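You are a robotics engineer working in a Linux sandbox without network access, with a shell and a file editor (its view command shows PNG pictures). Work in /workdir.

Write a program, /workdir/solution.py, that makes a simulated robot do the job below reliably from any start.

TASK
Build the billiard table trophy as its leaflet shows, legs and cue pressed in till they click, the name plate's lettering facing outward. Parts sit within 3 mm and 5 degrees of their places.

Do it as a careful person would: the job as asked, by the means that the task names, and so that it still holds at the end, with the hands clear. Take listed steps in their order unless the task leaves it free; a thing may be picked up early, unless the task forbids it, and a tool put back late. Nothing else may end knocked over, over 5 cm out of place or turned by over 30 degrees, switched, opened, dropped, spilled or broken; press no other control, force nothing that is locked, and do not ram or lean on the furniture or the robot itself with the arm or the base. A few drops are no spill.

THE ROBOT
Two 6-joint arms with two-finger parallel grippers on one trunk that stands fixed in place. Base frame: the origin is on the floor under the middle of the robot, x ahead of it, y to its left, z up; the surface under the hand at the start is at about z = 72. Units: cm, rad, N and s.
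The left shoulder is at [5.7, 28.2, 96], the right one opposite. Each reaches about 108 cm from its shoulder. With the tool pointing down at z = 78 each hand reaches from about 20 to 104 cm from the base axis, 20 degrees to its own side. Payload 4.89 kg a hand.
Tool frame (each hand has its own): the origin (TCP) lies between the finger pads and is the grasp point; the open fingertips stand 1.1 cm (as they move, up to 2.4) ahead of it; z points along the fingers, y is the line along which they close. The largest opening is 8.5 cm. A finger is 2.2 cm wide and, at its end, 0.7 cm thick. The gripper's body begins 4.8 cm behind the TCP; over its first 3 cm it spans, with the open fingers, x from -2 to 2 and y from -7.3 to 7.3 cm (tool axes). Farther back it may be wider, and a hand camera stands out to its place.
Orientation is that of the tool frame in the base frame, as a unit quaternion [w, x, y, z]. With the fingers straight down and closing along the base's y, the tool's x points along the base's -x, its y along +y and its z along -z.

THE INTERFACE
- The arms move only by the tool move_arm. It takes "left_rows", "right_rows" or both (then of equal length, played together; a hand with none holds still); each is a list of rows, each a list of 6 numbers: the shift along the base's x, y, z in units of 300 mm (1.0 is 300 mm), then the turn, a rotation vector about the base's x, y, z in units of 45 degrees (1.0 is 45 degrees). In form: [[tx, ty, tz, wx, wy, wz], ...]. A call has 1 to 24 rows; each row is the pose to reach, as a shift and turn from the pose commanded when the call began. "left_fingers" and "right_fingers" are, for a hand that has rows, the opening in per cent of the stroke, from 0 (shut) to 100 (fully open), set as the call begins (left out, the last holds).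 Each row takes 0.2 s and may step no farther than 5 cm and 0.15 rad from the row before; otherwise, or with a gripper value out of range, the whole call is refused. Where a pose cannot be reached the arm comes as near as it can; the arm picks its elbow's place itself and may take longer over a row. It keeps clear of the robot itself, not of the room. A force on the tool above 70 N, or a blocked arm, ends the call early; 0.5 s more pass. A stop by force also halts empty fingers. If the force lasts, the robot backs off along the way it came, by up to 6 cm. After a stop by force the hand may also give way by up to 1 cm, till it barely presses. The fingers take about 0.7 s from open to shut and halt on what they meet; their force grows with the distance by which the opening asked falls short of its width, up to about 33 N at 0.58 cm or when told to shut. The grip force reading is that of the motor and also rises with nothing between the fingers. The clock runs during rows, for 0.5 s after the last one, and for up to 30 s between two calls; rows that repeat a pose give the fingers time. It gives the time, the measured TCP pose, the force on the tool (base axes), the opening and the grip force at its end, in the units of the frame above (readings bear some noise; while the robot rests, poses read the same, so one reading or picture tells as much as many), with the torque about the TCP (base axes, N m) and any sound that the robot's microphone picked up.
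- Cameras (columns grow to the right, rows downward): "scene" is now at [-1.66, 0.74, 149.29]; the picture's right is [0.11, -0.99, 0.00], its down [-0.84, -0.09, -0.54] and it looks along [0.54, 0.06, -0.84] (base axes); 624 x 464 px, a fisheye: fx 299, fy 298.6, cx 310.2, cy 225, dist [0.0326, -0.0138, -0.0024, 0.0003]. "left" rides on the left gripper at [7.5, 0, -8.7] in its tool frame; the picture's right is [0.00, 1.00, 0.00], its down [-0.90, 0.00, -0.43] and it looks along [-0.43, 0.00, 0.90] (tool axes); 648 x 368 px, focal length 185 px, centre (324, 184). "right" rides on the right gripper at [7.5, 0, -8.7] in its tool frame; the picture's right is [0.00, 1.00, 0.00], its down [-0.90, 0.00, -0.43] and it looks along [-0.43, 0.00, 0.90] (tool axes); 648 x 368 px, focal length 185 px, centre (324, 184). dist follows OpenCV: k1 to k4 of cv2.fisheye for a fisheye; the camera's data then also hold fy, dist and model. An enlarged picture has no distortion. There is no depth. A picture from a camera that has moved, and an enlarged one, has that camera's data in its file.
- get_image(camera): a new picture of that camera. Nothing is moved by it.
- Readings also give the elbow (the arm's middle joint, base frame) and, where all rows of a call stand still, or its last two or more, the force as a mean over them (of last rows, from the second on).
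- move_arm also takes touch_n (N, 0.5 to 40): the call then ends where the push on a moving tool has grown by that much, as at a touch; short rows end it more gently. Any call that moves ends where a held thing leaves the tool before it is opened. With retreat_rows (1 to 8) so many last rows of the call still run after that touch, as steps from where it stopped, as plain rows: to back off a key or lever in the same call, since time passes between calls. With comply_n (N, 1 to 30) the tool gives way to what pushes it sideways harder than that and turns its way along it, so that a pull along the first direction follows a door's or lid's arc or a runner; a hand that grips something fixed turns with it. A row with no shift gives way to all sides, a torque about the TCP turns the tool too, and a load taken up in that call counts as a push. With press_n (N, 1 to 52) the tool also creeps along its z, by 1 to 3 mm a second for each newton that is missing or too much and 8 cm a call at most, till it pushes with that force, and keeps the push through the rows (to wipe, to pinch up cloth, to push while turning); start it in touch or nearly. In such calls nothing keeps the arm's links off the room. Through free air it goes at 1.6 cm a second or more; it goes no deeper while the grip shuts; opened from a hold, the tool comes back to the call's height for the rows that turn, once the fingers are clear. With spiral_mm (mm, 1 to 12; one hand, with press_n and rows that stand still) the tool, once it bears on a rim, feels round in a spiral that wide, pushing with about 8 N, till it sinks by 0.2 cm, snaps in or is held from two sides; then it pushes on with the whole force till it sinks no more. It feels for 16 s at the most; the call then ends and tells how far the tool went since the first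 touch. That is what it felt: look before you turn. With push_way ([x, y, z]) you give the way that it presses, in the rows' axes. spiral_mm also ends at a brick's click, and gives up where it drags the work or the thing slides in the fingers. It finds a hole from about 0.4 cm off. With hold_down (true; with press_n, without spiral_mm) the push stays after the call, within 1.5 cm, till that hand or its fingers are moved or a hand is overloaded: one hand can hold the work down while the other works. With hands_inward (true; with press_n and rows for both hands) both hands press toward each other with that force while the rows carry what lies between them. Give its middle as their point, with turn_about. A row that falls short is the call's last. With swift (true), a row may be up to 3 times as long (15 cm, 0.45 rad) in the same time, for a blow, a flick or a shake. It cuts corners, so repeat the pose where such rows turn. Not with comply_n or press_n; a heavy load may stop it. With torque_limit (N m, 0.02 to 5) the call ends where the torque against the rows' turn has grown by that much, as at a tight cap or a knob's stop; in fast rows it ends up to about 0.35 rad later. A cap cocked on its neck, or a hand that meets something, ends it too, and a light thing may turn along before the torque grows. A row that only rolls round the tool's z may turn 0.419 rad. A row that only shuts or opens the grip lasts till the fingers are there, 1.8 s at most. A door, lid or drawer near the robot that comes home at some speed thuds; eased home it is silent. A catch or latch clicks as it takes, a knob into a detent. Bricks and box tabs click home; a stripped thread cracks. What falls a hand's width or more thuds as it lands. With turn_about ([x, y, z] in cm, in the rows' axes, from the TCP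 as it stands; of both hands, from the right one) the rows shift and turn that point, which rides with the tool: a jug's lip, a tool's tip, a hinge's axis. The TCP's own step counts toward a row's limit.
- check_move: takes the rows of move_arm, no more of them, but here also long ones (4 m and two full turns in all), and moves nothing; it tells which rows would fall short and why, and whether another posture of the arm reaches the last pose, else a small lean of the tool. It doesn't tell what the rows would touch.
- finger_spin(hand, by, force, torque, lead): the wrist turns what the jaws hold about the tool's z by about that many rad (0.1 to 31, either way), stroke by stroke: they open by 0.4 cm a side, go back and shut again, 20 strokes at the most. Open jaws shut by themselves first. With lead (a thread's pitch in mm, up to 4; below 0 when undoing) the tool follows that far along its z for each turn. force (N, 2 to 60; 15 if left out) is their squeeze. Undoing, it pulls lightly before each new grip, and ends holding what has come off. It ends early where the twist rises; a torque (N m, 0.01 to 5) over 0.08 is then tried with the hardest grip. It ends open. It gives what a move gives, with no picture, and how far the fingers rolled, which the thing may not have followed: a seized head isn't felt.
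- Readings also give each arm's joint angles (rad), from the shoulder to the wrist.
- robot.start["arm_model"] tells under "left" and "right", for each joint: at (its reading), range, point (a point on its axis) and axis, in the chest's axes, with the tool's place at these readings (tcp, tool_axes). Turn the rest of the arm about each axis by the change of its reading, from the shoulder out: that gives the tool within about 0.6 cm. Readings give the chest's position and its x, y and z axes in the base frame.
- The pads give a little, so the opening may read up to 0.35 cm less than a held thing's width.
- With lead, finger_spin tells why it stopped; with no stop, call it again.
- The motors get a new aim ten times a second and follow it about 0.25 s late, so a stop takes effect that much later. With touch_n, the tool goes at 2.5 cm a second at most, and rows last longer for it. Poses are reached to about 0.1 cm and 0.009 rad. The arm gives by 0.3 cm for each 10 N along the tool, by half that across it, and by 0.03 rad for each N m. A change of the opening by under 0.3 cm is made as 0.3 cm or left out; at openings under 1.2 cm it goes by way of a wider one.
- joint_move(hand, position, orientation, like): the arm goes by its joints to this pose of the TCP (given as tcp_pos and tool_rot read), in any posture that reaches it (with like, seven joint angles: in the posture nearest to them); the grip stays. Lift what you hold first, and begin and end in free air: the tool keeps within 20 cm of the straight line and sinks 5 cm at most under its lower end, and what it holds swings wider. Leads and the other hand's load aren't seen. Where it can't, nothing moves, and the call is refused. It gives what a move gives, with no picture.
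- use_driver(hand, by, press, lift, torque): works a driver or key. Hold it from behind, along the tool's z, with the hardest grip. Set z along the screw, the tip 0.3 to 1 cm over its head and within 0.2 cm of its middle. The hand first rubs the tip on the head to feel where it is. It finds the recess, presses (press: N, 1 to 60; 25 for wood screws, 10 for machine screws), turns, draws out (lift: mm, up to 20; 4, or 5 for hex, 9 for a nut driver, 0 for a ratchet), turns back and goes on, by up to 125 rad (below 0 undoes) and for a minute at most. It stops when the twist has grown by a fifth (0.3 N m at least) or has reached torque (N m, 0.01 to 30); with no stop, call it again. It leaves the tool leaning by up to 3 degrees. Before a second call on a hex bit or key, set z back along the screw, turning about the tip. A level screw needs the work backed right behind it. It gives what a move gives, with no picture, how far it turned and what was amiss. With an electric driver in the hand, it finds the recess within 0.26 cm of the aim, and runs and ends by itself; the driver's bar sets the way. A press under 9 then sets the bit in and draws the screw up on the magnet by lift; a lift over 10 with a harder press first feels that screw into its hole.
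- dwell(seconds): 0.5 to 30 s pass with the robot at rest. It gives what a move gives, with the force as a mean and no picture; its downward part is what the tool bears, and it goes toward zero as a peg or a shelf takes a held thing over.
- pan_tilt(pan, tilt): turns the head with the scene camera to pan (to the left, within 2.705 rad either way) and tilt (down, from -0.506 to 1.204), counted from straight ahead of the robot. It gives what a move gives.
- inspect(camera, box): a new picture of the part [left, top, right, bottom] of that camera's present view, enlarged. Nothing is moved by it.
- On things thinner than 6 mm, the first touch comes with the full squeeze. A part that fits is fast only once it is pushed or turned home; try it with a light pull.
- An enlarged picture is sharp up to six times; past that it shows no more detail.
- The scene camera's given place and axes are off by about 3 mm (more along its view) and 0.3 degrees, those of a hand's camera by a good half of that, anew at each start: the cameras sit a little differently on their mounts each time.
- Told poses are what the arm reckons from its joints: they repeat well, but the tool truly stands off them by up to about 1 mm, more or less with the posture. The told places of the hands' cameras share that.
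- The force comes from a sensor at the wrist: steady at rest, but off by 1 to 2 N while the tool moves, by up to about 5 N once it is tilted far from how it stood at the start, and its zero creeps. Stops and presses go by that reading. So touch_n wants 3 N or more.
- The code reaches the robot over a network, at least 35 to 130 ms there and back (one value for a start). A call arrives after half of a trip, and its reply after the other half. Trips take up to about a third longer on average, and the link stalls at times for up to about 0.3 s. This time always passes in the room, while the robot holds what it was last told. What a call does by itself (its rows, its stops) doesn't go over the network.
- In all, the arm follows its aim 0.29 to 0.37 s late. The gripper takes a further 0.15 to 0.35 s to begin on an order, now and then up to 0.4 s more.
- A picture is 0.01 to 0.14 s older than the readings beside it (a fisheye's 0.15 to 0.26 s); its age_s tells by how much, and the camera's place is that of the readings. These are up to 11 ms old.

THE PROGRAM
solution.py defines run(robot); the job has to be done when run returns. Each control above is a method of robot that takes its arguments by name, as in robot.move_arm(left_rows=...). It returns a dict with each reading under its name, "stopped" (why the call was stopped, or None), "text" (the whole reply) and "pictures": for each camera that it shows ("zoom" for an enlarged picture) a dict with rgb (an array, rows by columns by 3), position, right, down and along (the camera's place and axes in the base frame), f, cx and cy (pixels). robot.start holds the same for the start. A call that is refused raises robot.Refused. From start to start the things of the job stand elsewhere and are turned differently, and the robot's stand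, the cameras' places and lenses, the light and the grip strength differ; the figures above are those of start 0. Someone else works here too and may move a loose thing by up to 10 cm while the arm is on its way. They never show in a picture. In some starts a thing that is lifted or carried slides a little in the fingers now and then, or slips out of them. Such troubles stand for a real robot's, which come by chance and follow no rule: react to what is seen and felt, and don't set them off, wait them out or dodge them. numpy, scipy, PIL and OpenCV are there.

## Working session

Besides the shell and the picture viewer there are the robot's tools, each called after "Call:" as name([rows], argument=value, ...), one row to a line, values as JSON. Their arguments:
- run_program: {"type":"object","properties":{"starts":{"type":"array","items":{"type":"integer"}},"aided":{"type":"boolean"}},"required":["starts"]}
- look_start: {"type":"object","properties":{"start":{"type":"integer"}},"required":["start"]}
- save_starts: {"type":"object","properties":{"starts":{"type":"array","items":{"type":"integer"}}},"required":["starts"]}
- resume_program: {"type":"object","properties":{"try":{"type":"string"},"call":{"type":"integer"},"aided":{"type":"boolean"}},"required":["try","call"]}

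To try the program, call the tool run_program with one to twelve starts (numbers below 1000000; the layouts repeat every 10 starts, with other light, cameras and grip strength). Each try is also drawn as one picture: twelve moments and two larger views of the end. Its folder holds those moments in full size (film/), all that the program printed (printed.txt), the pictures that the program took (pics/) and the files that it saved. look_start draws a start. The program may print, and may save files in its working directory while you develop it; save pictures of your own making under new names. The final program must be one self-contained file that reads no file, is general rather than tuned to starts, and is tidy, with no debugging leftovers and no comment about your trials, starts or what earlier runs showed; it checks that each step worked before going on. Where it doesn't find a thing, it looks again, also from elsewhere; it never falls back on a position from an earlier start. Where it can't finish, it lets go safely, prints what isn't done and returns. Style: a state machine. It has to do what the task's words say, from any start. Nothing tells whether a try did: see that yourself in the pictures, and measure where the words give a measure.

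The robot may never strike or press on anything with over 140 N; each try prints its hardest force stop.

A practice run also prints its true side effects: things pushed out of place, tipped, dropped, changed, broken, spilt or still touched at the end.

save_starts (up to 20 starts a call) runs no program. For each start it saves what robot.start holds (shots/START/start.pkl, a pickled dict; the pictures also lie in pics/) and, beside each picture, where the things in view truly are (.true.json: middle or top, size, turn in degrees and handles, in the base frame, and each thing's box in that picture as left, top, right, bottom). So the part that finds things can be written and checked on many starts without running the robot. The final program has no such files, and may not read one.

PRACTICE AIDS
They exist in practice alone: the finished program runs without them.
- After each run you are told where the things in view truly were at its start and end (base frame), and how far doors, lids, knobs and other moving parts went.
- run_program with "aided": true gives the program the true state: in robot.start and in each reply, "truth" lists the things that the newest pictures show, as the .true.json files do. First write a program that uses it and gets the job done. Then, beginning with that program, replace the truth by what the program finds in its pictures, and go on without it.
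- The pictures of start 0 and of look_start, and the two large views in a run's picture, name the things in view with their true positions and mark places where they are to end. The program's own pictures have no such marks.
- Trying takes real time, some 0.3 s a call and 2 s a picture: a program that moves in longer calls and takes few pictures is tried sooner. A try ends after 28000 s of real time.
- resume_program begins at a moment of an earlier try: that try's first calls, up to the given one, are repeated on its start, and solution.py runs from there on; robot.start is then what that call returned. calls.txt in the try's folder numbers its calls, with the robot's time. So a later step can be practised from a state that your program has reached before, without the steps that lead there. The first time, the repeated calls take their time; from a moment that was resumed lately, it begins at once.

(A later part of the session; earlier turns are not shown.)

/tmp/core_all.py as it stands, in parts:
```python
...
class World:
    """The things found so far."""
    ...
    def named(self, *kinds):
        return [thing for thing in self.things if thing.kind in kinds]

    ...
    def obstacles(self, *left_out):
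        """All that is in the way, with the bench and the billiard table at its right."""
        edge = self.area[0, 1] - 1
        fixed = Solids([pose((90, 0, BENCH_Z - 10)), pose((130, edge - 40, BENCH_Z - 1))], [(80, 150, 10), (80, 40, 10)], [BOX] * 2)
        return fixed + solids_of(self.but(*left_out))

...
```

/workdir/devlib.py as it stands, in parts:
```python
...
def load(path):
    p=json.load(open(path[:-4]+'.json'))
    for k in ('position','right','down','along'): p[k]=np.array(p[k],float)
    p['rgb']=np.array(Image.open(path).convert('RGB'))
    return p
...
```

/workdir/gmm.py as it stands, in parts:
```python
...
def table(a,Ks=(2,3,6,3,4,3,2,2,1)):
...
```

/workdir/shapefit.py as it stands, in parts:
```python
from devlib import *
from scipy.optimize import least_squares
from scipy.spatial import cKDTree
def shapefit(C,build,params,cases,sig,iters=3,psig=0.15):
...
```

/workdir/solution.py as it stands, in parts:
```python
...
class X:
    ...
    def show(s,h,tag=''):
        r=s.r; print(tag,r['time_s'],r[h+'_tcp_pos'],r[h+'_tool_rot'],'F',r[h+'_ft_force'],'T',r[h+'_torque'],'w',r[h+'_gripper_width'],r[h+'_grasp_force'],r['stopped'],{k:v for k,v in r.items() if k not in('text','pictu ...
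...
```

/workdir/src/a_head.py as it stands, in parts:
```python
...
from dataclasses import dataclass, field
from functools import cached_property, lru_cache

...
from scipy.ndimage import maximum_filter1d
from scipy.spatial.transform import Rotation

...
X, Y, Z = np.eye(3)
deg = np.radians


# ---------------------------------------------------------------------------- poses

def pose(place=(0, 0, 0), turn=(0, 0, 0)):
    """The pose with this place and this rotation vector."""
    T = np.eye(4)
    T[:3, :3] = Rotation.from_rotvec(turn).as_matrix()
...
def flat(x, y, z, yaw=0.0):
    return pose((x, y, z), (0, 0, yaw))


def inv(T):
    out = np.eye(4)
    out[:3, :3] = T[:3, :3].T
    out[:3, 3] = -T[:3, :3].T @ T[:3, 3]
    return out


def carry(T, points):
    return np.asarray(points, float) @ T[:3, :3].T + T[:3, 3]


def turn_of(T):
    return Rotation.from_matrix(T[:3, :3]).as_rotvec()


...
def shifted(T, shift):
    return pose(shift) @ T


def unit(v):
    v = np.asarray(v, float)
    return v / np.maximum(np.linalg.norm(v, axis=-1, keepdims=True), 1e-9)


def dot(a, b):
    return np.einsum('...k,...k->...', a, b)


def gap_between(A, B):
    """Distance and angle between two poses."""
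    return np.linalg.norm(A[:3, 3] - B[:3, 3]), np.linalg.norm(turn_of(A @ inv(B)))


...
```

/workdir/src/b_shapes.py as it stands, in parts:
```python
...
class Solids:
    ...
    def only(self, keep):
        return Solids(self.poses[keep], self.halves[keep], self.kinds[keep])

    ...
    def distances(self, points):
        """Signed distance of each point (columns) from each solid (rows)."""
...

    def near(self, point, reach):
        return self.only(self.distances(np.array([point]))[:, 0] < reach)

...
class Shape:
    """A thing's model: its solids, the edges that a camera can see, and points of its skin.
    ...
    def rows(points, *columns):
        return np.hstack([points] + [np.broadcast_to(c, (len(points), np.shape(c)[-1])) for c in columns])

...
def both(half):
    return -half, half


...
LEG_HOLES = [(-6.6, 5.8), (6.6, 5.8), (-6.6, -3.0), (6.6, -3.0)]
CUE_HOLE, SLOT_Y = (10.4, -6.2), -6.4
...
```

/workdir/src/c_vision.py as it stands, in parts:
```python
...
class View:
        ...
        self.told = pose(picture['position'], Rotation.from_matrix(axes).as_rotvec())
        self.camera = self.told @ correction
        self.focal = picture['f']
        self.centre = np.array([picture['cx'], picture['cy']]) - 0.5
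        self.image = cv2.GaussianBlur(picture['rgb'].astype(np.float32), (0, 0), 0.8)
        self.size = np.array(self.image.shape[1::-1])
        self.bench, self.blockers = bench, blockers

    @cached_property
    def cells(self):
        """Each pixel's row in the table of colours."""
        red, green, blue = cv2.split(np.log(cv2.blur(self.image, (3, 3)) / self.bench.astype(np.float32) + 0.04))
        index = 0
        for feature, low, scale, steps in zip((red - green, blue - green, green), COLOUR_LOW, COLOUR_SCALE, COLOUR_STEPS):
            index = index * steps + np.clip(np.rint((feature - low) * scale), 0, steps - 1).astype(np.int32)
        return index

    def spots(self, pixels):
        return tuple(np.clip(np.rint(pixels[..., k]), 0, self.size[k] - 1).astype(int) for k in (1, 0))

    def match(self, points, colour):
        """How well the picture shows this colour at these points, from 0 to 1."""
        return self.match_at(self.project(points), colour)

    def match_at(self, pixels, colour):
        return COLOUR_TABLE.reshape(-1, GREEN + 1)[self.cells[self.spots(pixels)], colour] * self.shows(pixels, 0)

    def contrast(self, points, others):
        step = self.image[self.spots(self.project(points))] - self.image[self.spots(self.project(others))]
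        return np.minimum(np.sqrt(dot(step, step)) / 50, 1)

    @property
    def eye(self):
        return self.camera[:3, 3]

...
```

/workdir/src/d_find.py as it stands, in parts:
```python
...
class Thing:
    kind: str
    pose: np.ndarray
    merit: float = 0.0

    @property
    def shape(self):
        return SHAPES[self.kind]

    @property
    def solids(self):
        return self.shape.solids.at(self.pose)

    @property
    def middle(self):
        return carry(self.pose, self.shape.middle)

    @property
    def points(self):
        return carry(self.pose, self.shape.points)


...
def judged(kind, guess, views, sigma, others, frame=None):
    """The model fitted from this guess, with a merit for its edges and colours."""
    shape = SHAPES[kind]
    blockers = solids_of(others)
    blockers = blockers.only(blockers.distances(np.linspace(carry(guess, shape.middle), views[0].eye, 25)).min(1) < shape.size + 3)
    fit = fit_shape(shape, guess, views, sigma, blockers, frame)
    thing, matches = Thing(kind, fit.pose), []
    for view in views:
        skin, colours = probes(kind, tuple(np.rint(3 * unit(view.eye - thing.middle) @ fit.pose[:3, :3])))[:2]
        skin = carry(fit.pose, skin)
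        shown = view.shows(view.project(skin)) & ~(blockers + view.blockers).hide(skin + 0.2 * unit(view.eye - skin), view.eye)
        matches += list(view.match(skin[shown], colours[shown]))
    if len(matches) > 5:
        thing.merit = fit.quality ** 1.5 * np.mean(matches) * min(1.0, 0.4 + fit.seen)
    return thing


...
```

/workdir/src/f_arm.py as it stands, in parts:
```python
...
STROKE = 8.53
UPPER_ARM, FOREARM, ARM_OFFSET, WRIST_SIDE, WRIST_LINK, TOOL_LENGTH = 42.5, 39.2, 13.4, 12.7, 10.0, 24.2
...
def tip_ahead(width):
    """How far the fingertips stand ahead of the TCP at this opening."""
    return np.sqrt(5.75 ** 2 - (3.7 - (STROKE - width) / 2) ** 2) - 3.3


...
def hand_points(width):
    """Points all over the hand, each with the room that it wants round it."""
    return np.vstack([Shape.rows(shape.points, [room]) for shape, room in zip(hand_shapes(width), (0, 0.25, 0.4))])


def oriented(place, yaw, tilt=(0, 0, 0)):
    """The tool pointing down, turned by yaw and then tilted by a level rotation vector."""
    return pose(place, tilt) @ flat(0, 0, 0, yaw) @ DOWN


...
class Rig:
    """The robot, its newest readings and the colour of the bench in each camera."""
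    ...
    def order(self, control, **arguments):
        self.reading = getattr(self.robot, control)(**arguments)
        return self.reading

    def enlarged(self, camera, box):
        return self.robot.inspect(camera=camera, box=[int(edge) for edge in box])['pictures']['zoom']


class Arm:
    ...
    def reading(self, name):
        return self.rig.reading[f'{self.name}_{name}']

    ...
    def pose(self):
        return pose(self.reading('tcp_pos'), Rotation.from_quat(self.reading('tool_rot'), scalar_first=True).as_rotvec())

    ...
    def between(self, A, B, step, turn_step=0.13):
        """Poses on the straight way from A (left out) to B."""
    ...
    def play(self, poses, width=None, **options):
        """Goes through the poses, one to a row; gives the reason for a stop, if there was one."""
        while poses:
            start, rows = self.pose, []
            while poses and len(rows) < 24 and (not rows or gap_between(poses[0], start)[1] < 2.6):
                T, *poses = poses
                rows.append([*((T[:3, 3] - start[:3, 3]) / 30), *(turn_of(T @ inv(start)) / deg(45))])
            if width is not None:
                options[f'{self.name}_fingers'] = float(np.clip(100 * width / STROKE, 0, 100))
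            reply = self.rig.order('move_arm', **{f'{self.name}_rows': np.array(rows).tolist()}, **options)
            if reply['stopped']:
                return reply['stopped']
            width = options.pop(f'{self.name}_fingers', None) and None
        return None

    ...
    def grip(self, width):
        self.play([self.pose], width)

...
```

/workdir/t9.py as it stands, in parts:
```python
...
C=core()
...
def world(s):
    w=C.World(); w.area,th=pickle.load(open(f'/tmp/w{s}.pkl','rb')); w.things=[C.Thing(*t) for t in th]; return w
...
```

View /tmp/m.png

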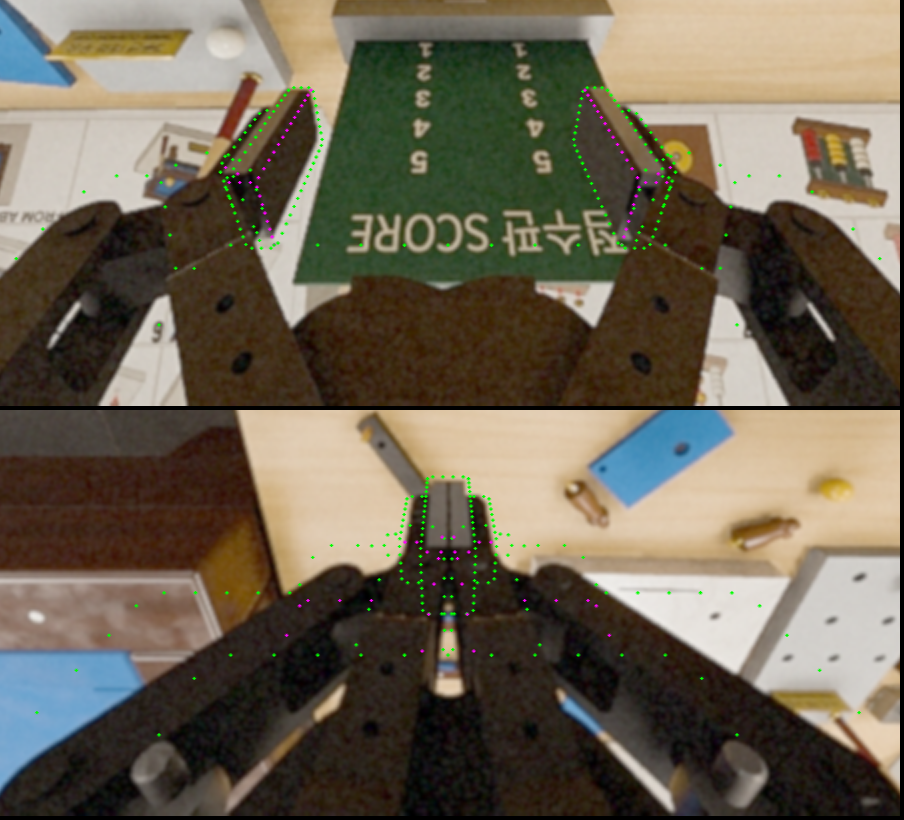

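```bash
cd /workdir
python3 - <<'E'
s=open('src/b_shapes.py').read()
s=s.replace('''    def near(self, point, reach):''','''    @cached_property
    def bounds(self):
        extent = np.einsum('nij,nj->ni', np.abs(self.poses[:, :3, :3]), self.halves)
        return self.poses[:, :3, 3] - extent, self.poses[:, :3, 3] + extent

    def clearance(self, balls, most=2.0):
        """The least room between the solids and the balls (rows of middle and radius), up to most."""
        points, reach = balls[:, :3], balls[:, 3:] + most
        low, high = self.bounds
        some = np.flatnonzero(np.all((low < (points + reach).max(0)) & (high > (points - reach).min(0)), axis=1))
        close = np.ones((len(some), len(points)), bool)
        for k in range(3):
            close &= (low[some, k, None] < points[:, k] + reach[:, 0]) & (high[some, k, None] > points[:, k] - reach[:, 0])
        if not close.any():
            return most
        balls = balls[close.any(0)]
        return min(most, (self.only(some[close.any(1)]).distances(balls[:, :3]) - balls[:, 3]).min())

    def near(self, point, reach):''')
open('src/b_shapes.py','w').write(s)
s=open('src/d_find.py').read()
s=s.replace("""    merit: float = 0.0

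""","""    merit: float = 0.0
    seen: float = 0.0
    exact: bool = False         # measured from close by

""")
s=s.replace("thing, matches = Thing(kind, fit.pose), []","thing, matches = Thing(kind, fit.pose, seen=fit.seen), []")
open('src/d_find.py','w').write(s)
s=open('src/f_arm.py').read()
s=s.replace("""            if width is not None:
                options[f'{self.name}_fingers'] = float(np.clip(100 * width / STROKE, 0, 100))
            reply = self.rig.order('move_arm', **{f'{self.name}_rows': np.array(rows).tolist()}, **options)
            if reply['stopped']:
                return reply['stopped']
            width = options.pop(f'{self.name}_fingers', None) and None
""","""            order = {f'{self.name}_rows': np.array(rows).tolist()}
            if width is not None:
                order[f'{self.name}_fingers'] = float(np.clip(100 * width / STROKE, 0, 100))
            reply = self.rig.order('move_arm', **order, **options)
            if reply['stopped']:
                return reply['stopped']
            width = None
""")
s=s.replace("""        return self.reading

    def enlarged""","""        extra = {k: v for k, v in self.reading.items() if not k.startswith(('left', 'right', 'chest', 'head', 'text', 'pictures', 'time', 'truth')) and v}  # DBG
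        if extra: note('    reply', extra)  # DBG
        return self.reading

    def enlarged""")
s=s.replace("""        return self.robot.inspect(camera""","""        CLOCK[1] += 1  # DBG
        return self.robot.inspect(camera""").replace("""        self.reading = getattr(self.robot, control)(**arguments)
""","""        self.reading = getattr(self.robot, control)(**arguments)
        CLOCK[:] = self.reading['time_s'], CLOCK[1] + 1  # DBG
""")
open('src/f_arm.py','w').write(s)
s=open('src/a_head.py').read()
s=s.replace("from functools","from enum import Enum, auto\nfrom functools").replace("from scipy.spatial.transform","from scipy.optimize import least_squares\nfrom scipy.spatial.transform")
s=s.replace("deg = np.radians\n","""deg = np.radians
CLOCK = [0, 0]  # DBG
import time, pickle  # DBG
np.set_printoptions(precision=2, suppress=True, linewidth=200)  # DBG
def note(*a): open('log.txt', 'a').write('%3d %5.1f ' % (CLOCK[1], CLOCK[0]) + ' '.join('%.2f' % x if isinstance(x, (float, np.floating)) else ps(x) if getattr(x, 'shape', 0) == (4, 4) else str(x) for x in a) + '\\n')  # DBG
def ps(T): return '(%.2f %.2f %.2f | %.1f %.1f %.1f)' % (*T[:3, 3], *Rotation.from_matrix(T[:3, :3]).as_euler('xyz', degrees=True))  # DBG
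""")
s=s.replace('''def unit(v):''','''def raised(T, height):
    return shifted(T, height * Z)


def unit(v):''')
open('src/a_head.py','w').write(s)
E
cat > src/g_plan.py <<'E'
# ---------------------------------------------------------------------------- grips and paths

BALLS = ('white ball', 'red ball', 'yellow ball')
TURNED = ('leg', 'cue')
TWO_WAYS = ('beam', 'middle slate')


@dataclass
class Hold:
    """Where the pads meet a part, in the part's frame."""
    point: tuple
    axis: np.ndarray
    width: float
    depth: float = 1.2          # how far at most the fingertips go past the point
    cost: float = 0.0


@dataclass
class Pick:
    """A pose in which the hand can close on a part, and the part's pose in the hand then."""
    arm: Arm
    thing: Thing
    tool: np.ndarray
    opening: float
    width: float
    held: np.ndarray
    cost: float

    def backed(self, distance):
        """The tool's pose so far back on the way in: upward, but keeping the part between the fingers."""
        closing = self.tool[:3, 1]
        return shifted(self.tool, distance * unit(Z - closing * closing[2]))


@dataclass
class Place:
    """The pose at which the hand lets go of a part: drop above the part's goal."""
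    goal: np.ndarray
    drop: float
    cost: float

    def tool(self, held, height=0.0):
        return raised(self.goal, height) @ inv(held)


def holds(thing):
    kind, shape = thing.kind, thing.shape
    up = thing.pose[2, :3]
    round_about = [up_axis for yaw in np.arange(0, np.pi, deg(15)) for up_axis in [thing.pose[:3, :3].T @ flat(0, 0, 0, yaw)[:3, 0]]]
    if kind in BALLS:
        return [Hold((0, 0, 0), axis, 2.2, 0.6) for axis in round_about]
    if kind in TURNED:
        stands = up[2] > 0.7
        axes = [unit(axis * [1, 1, 0]) for axis in round_about] if stands else [unit(np.cross(Z, up))]
        if kind == 'cue':
            return [Hold((0, 0, 11.5), axis, 0.72, 1.3) if stands else Hold((0, 0, 5.3), axis, 1.05) for axis in axes]
        return [Hold((0, 0, 4.35), axis, 2.27, 1.0) for axis in axes] + [Hold((0, 0, 3.1), Z, 6.2, 0.8, 1.0)]
    if kind == 'plate':
        return [Hold((0, 0, 2.9), X, 8.0, 1.0)]
    width, centre = shape.high - shape.low, shape.middle
    if 'slate' in kind:
        return [Hold((0, y, 0.6), X, width[0], cost=0.3 * abs(y)) for y in (0, -1.5, 1.5)]
    return [Hold((x, centre[1], 0.9), Y, width[1], cost=0.3 * abs(x)) for x in np.arange(-2, 3) * width[0] / 9]


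def hand_balls(arm, tool, width, posture=None):
    points = hand_points(round(width, 1))
    return np.vstack([np.column_stack([carry(tool, points[:, :3]), points[:, 3]]), (posture or arm.posture(tool)).links])


def strain(posture):
    return 0.5 * max(0, posture.stretch - 76) + 3 * max(0, abs(posture.spin) - 2.6)


def tightness(room):
    return 5 * max(0.0, 0.6 - room)


def grips(thing):
    """Ways to close on the part: cost, pose of the tool, opening, width and the part's pose in the hand."""
    floor, found = thing.points[:, 2].min(), []
    lies = thing.kind in TURNED + ('plate',) and thing.pose[2, 2] < 0.7
    tilts = (0, 30, 38, 45, 52, 60) if lies else (0, 12, 24, 36, 48)
    levels = {'middle slate': [(0.42, 0)], 'end slate': [(0.22, 0)], 'plate': [(0.05, 0)], 'cue': [(0.12, 0)]}.get(
        thing.kind, [(0.22, 0)] if thing.kind in BALLS + TURNED else [(0.25, 0), (0.75, 1.5)])
    leans = [(0, 0)] if thing.kind in BALLS or (thing.kind in TURNED and not lies) else [(0, 0), (9, 2.5), (-9, 2.5)]
    for hold in holds(thing):
        point, axis = carry(thing.pose, hold.point), thing.pose[:3, :3] @ hold.axis
        if abs(axis[2]) > 0.5:
            continue
        tip = tip_ahead(hold.width)
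        for closing in (axis, -axis):
            straight = np.eye(4)
            straight[:3, 2] = unit(closing * closing[2] - Z)
            straight[:3, 0], straight[:3, 1], straight[:3, 3] = np.cross(closing, straight[:3, 2]), closing, point
            for tilt in sorted({sign * tilt for tilt in tilts for sign in (-1, 1)}):
                pad = pose((0.7 * np.sin(deg(tilt)), 0, hold.depth - tip))
                for (lean, lean_cost), (level, level_cost) in product(leans, levels):
                    tool = straight @ pose(turn=(0, deg(tilt), 0)) @ pose(turn=(deg(lean), 0, 0)) @ pad
                    corners = [(x, y, tip) for x in both(1.1) for y in both(hold.width / 2 + 1.0)]
                    back = pose((0, 0, min(0, (floor + level - carry(tool, corners)[:, 2].min()) / tool[2, 2])))
                    held = inv(straight @ pose(turn=(0, deg(tilt), 0)) @ pad @ back) @ thing.pose
                    cost = hold.cost + lean_cost + level_cost + 0.04 * abs(abs(tilt) - 45 * lies)
                    for play, play_cost in ((0.9, 0), (0.45, 0.8)):
                        found.append((cost + play_cost, tool @ back, min(hold.width + play, STROKE), hold.width, held))
    return sorted(found, key=lambda grip: grip[0])


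def variants(kind, goal, held):
    """The poses of the part that all count as the goal."""
    if kind in BALLS:
        tools = [oriented(goal[:3, 3], yaw) @ pose(turn=(0, tilt, 0)) for tilt in deg([0, -20, 20]) for yaw in np.arange(24) * deg(15)]
        return [tool @ pose(turn=turn_of(held)) for tool in tools]
    turns = np.arange(24) * deg(15) if kind in TURNED else (0, np.pi) if kind in TWO_WAYS else (0,)
    return [goal @ flat(0, 0, 0, turn) for turn in turns]


def best_place(arm, kind, held, width, goals, obstacles):
    """The best way to set the held part down at one of the goals, or None."""
    options = []
    for goal in goals:
        for variant in variants(kind, goal, held):
            tool = variant @ inv(held)
            if -tool[2, 2] > np.cos(deg(62)) and abs(tool[2, 1]) < 0.2:
                postures = [arm.posture(raised(tool, height)) for height in (0, 5)]
                if all(posture.reached for posture in postures):
                    cost = max(map(strain, postures)) + 0.15 * abs(postures[0].spin) + 1.5 * (1 + tool[2, 2])
                    options.append((cost, variant, tool))
    best, opening = None, min(width + 0.6, STROKE)
    for cost, variant, tool in sorted(options, key=lambda option: option[0]):
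        if best and best.cost <= cost:
            break
        for drop in (0, 0.2, 0.4, 0.6) if kind in BALLS + ('middle slate', 'end slate') else (0,):
            room = obstacles.clearance(hand_balls(arm, raised(tool, drop), opening))
            if room > 0.1:
                beside = obstacles.only(obstacles.bounds[1][:, 2] > hand_balls(arm, raised(tool, drop), width)[:, 2].min())
                room = min(beside.clearance(hand_balls(arm, raised(tool, drop + rise), opening)) for rise in (0, 2, 4))
                total = cost + 2 * drop + tightness(room)
                if room > 0.1 and (best is None or total < best.cost):
                    best = Place(variant, drop, total)
                break
    return best


def best_pick(arms, thing, goals, obstacles, limit=np.inf):
    """The best way to take the part so that it can be set down at one of the goals, or None."""
    least = 0.03 if thing.exact else -0.2
    beside = obstacles.only(obstacles.bounds[1][:, 2] > thing.points[:, 2].min() + 0.35)
    if thing.kind not in IN_HOLDER and beside.clearance(Shape.rows(thing.points + 0.9 * Z, [0])) < -0.25:
        return None
    best, places = None, {}
    for cost, tool, opening, width, held in grips(thing):
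        for arm in arms:
            pick = Pick(arm, thing, tool, opening, width, held, cost + 0.02 * abs(tool[1, 3] - 25 * arm.side))
            if pick.cost >= limit:
                continue
            way = [pick.backed(distance) for distance in (0, 2, 4.5)]
            postures = [arm.posture(T) for T in way]
            pick.cost += max(map(strain, postures))
            if pick.cost >= limit or not all(posture.reached for posture in postures):
                continue
            hand = hand_balls(arm, tool, opening, postures[0])
            if obstacles.clearance(hand, 0.5) < least:
                continue
            blocking = beside.only(beside.bounds[1][:, 2] > hand[:, 2].min())
            room = min(blocking.clearance(hand_balls(arm, T, opening, posture), 0.6) for T, posture in zip(way, postures))
            pick.cost += tightness(room)
            if room < least or pick.cost >= limit:
                continue
            key = (arm, width, *held_key(thing.kind, held))
            if key not in places:
                places[key] = best_place(arm, thing.kind, held, width, goals, obstacles)
            if places[key] and pick.cost + places[key].cost < limit:
                pick.cost += places[key].cost
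                best, limit = pick, pick.cost
    return best


def held_key(kind, held):
    """What tells one way of holding from another, leaving out turns that the part does not show."""
    return np.round(held[:3, 3:] if kind in BALLS else held[:3, 2:] if kind in TURNED else held[:3], 1).ravel()


def within_reach(arm, T):
    """The pose, drawn toward the shoulder as far as is needed."""
    for _ in range(40):
        if arm.posture(T).stretch < UPPER_ARM + FOREARM - 1.5:
            break
        T = shifted(T, unit((arm.shoulder - T[:3, 3]) * [1, 1, 0]))
    return T


def route(arm, start, goal, width, load, obstacles):
    """Corners of a low, free path for the hand and its load (balls in the tool's frame), and what room it lacks."""
    def room(T):
        posture = arm.posture(T)
        balls = np.vstack([hand_balls(arm, T, width, posture), np.column_stack([carry(T, load[:, :3]), load[:, 3]])])
        return obstacles.clearance(balls) if posture.stretch < UPPER_ARM + FOREARM - 0.4 else -9

    def lack(corners, worst):
        most = 0.0
        for A, B in zip([start] + corners, corners):
            for T in arm.between(A, B, 2.0, 0.2):
                wanted = min([1.8] + [free - 0.15 + 0.25 * np.dot(gap_between(T, end), [1, 8]) for end, free in ends])
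                most = max(most, wanted - room(T))
                if most >= worst:
                    return most
        return most

    ends = [(start, room(start)), (goal, room(goal))]
    low, best = min(start[2, 3], goal[2, 3]), ([goal], np.inf)
    for rise, pull in sorted(product(range(0, 33, 3), (0, 10, 22)), key=lambda way: way[0] + 0.8 * way[1]):
        up, over = (within_reach(arm, raised(T, low + rise - T[2, 3])) if T[2, 3] < low + rise - 0.5 else None for T in (start, goal))
        corners = [up, over, goal]
        if pull:
            way = arm.between(start if up is None else up, goal if over is None else over, 2.0)
            corners.insert(1, shifted(way[len(way) // 2], -pull * X))
        corners = [corner for corner in corners if corner is not None]
        lacking = lack(corners, best[1])
        if lacking < best[1]:
            best = corners, lacking
        if lacking <= 0:
            break
    return best


E
sed -i 's/^from functools import cached_property, lru_cache/from functools import cached_property, lru_cache\nfrom itertools import product/' src/a_head.py
python3 - <<'E'
s=open('/workdir/src/g_plan.py').read()
s=s.replace("[up_axis for yaw in np.arange(0, np.pi, deg(15)) for up_axis in [thing.pose[:3, :3].T @ flat(0, 0, 0, yaw)[:3, 0]]]","[flat(0, 0, 0, yaw)[:3, 0] @ thing.pose[:3, :3] for yaw in np.arange(12) * deg(15)]")
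open('/workdir/src/g_plan.py','w').write(s)
E
cat > src/h_steps.py <<'E'
# ---------------------------------------------------------------------------- the leaflet

@dataclass(eq=False)
class Step:
    """One part of the trophy: its place on the plinth, and how far above that it starts to engage."""
    name: str
    kind: str
    seat: np.ndarray
    entry: float
    marks: tuple = ((0, 0, 0),)     # points of the part that must meet the work
    clicks: bool = False
    part: Thing = None
    failures: int = 0


def leaflet_steps():
    middle, beam_level, slate_level, rail_level = 1.4, 6.6, 8.2, 9.1
    steps = [Step(f'{depth} {side} leg', 'leg', flat(x, y, 1.4), 1.2, clicks=True)
             for (x, y), (depth, side) in zip(LEG_HOLES, product(('rear', 'front'), ('left', 'right')))]
    steps += [Step(f'{name} beam', 'beam', flat(0, y, beam_level), 1.0, ((-6.6, 0, 0), (6.6, 0, 0)))
              for name, y in (('rear', 5.8), ('front', -3.0))]
    steps += [Step(f'{name} slate', 'end slate', flat(x, middle, slate_level, yaw), 2.2, ((2.2, -4.4, 0), (2.2, 4.4, 0)))
              for name, x, yaw in (('left', -6, np.pi), ('right', 6, 0))]
    steps += [Step('middle slate', 'middle slate', flat(0, middle, slate_level), 0.9, ((0, -4.4, 0), (0, 4.4, 0)))]
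    steps += [Step(f'{name} rail', 'short rail', flat(x, middle, rail_level, yaw), 1.3, ((-4.4, 0, 0), (4.4, 0, 0)))
              for name, x, yaw in (('left', -8.2, -np.pi / 2), ('right', 8.2, np.pi / 2))]
    steps += [Step(f'{name} rail', 'long rail', flat(0, y, rail_level, yaw), 0.7, ((-8.2, 0, 0.7), (8.2, 0, 0.7)))
              for name, y, yaw in (('rear', 5.8, np.pi), ('front', -3.0, 0))]
    steps += [Step(kind, kind, flat(x, y, rail_level + 0.85), 0.9) for kind, x, y in zip(BALLS, (-5, 0, 5), (2.8, middle, 0))]
    steps += [Step('cue', 'cue', flat(*CUE_HOLE, 1.4), 1.2, clicks=True)]
    return steps + [Step('name plate', 'plate', flat(0, SLOT_Y, 1.2), 1.4, ((-3, 0, 0), (3, 0, 0)))]


E
cat > t13.py <<'E'
from t9 import *
import pickle
st=pickle.load(open('shots/0/start.pkl','rb'))
class R: start=st
rig=C.Rig(R)
for s in map(int,sys.argv[1:]):
    w=world(s); pl=w.named('plinth')[0]; placed=[]; line=''
    for t in w.things: t.exact=True
    for step in C.leaflet_steps():
        t0=time.time(); goal=pl.pose@step.seat; best=None
        c=[t for t in w.named(step.kind) if t not in placed]
        if not c: line+=' | %s ABSENT'%step.kind; c=[C.Thing(step.kind,goal)]; w.things+=c
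        else:
          for t in c:
            p=C.best_pick(rig.arms,t,[goal],w.obstacles(t),best.cost if best else np.inf); best=p or best
          if best:
            pc=C.best_place(best.arm,step.kind,best.held,best.width,[goal],w.obstacles(best.thing))
            line+=' | %s %s%.1f t%.0f'%(step.kind[:2],best.arm.name[0],best.cost,np.degrees(np.arccos(-best.tool[2,2])))+(' d%.1f'%pc.drop if pc.drop else '')
          else: line+=' | %s NONE %s'%(step.kind,c[0].middle.round())
        if time.time()-t0>3: line+=' (%.0fs)'%(time.time()-t0)
        t=best.thing if best else c[0]; t.pose=goal; placed.append(t)
    print(s,line)
E
export OMP_NUM_THREADS=1 OPENBLAS_NUM_THREADS=1; time (python3 t13.py 0 1 2 3 4 >/tmp/o1 2>&1 & python3 t13.py 5 6 7 8 9 > /tmp/o2 2>&1; wait); cat /tmp/o1 /tmp/o2
```

```text
0  | le l0.5 t45 | le l0.6 t45 | le l4.1 t31 | le l6.8 t46 | be l0.7 t0 | be r0.4 t0 | en l1.2 t0 | en r1.1 t12 | mi l1.5 t0 d0.6 | sh l0.7 t0 | sh r0.7 t0 | lo r0.9 t12 | lo r0.3 t0 | white ball NONE [56. 19. 73.] (4s) | re l0.9 t12 | yellow ball NONE [76. 30. 75.] (3s) | cu l0.3 t1 | pl l0.7 t12
1  | le l0.5 t45 | le l0.6 t45 | leg NONE [91. 32. 73.] | leg NONE [89. 22. 73.] | be r0.2 t0 | be r0.6 t0 | en r0.7 t0 | en l0.3 t0 | mi l2.2 t0 d0.6 | sh r0.1 t0 | sh r0.1 t0 | lo r0.3 t0 | lo r0.3 t0 | white ball NONE [78.  3. 73.] (4s) | re l0.6 t0 | yellow ball NONE [77. 35. 75.] | cu l0.2 t0 | pl l0.6 t12
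2  | le l0.5 t45 | le l0.6 t45 | le l0.7 t45 | le l6.1 t39 | be r0.2 t0 | be r0.7 t0 | en r0.8 t0 | en l0.5 t0 | middle slate NONE [80. -2. 72.] | sh r0.1 t0 | sh r0.1 t0 | lo r0.2 t0 | lo r0.2 t0 | white ball NONE [108.  71.  73.] | re r0.4 t0 | yellow ball NONE [51. 37. 73.] (4s) | cu l0.1 t1 | pl l0.7 t12
3  | le l0.5 t45 | le l0.8 t45 | le l6.8 t39 | le l7.1 t46 | be r0.3 t0 | be r0.5 t0 | en r0.5 t0 | end slate NONE [86. 13. 72.] | mi l2.1 t0 d0.6 | sh r0.1 t0 | sh r0.3 t0 | lo r0.7 t0 | lo r0.3 t0 | white ball NONE [92. 15. 73.] | re l0.3 t0 | yellow ball NONE [80. 38. 73.] | cu l0.1 t1 | pl l0.6 t12
4  | le l0.4 t45 | le l0.6 t45 | le l0.9 t45 | leg NONE [93. 27. 73.] | be r0.2 t0 | be r0.2 t0 | en r1.5 t0 | en l2.8 t0 | mi r4.2 t0 d0.6 | sh r0.1 t0 | sh r0.1 t0 | lo r0.2 t0 | lo r0.5 t0 | white ball NONE [62. 18. 73.] (4s) | re l1.6 t12 | yellow ball NONE [90.  3. 73.] (3s) | cu l0.1 t1 | pl l0.6 t12
5  | le l0.2 t0 | le l0.6 t45 | le l0.8 t45 | le l0.9 t38 | be l0.7 t0 | be l0.9 t0 | en l2.0 t12 | en r4.5 t26 | mi l5.0 t12 d0.6 | sh l1.4 t12 | sh r6.4 t9 | lo l2.8 t36 | lo r0.9 t12 | white ball ABSENT | re l0.1 t0 | yellow ball NONE [83. 27. 74.] | cu l0.8 t12 | pl l0.7 t12
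6  | le l0.8 t45 | le l1.7 t45 | le l4.4 t31 | leg NONE [64. 15. 73.] | be r0.2 t0 | be r0.3 t0 | en l1.4 t0 | end slate NONE [ 85. -10.  72.] | mi r2.8 t12 d0.6 | sh r0.1 t0 | sh r0.7 t0 | lo r2.7 t0 | lo r0.2 t0 | white ball NONE [82. -9. 74.] (4s) | re l0.3 t0 | yellow ball NONE [75. 26. 75.] (4s) | cu l0.1 t0 | pl l0.6 t12
7  | le l0.8 t45 | leg NONE [91. 21. 73.] | leg NONE [66.  8. 73.] | leg ABSENT | be r0.3 t0 | be r0.3 t0 | en r0.2 t0 | en l1.4 t0 | mi r1.6 t0 d0.6 | sh r0.2 t0 | sh r1.9 t0 | lo r0.3 t0 | lo r0.5 t0 | white ball NONE [ 78. -10.  73.] | re l0.1 t0 | yellow ball NONE [52.  3. 73.] (4s) | cu l0.1 t0 | pl l0.8 t12
8  | le l0.6 t45 | le l0.8 t45 | le l2.7 t45 | le l3.2 t30 | be r0.5 t0 | be r0.3 t0 | en r0.8 t0 | en l0.3 t0 | middle slate NONE [84.  4. 72.] | sh r0.8 t0 | sh r1.3 t12 | lo r0.3 t0 | lo r0.3 t0 | white ball NONE [53. 39. 73.] (4s) | re l0.7 t0 | yellow ball NONE [79. 44. 73.] | cu l0.2 t0 | pl l0.6 t12
9  | le l0.1 t0 | le r1.6 t45 | le l1.6 t30 | le l6.0 t46 | be r1.4 t24 | be r0.9 t0 | en l1.1 t0 | en l3.4 t12 | mi l6.4 t24 d0.6 | sh r2.1 t36 | sh r3.6 t9 | lo r1.4 t24 | lo r0.2 t0 | white ball ABSENT | re l1.0 t24 | yellow ball NONE [62. 19. 73.] (4s) | cu l0.7 t12 | pl l0.6 t12
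real	0m43.243s
user	1m22.828s
sys	0m0.195s
```

```bash
cd /workdir; ls; ls src; wc -l src/*.py
```

```text
devlib.py
exp.py
gmm.py
montage.py
pics
runs
shapefit.py
shots
solution.py
src
start0
t1.py
t10.py
t11.py
t12.py
t13.py
t2.py
t3.py
t4.py
t5.py
t6.py
t7.py
t8.py
t9.py
t9.sh
train.py
v
xlib.py
a_head.py
b_shapes.py
c_vision.py
d_find.py
e_world.py
f_arm.py
g_plan.py
h_steps.py
   87 src/a_head.py
  322 src/b_shapes.py
  262 src/c_vision.py
  163 src/d_find.py
   65 src/e_world.py
  175 src/f_arm.py
  226 src/g_plan.py
   33 src/h_steps.py
 1333 total
```

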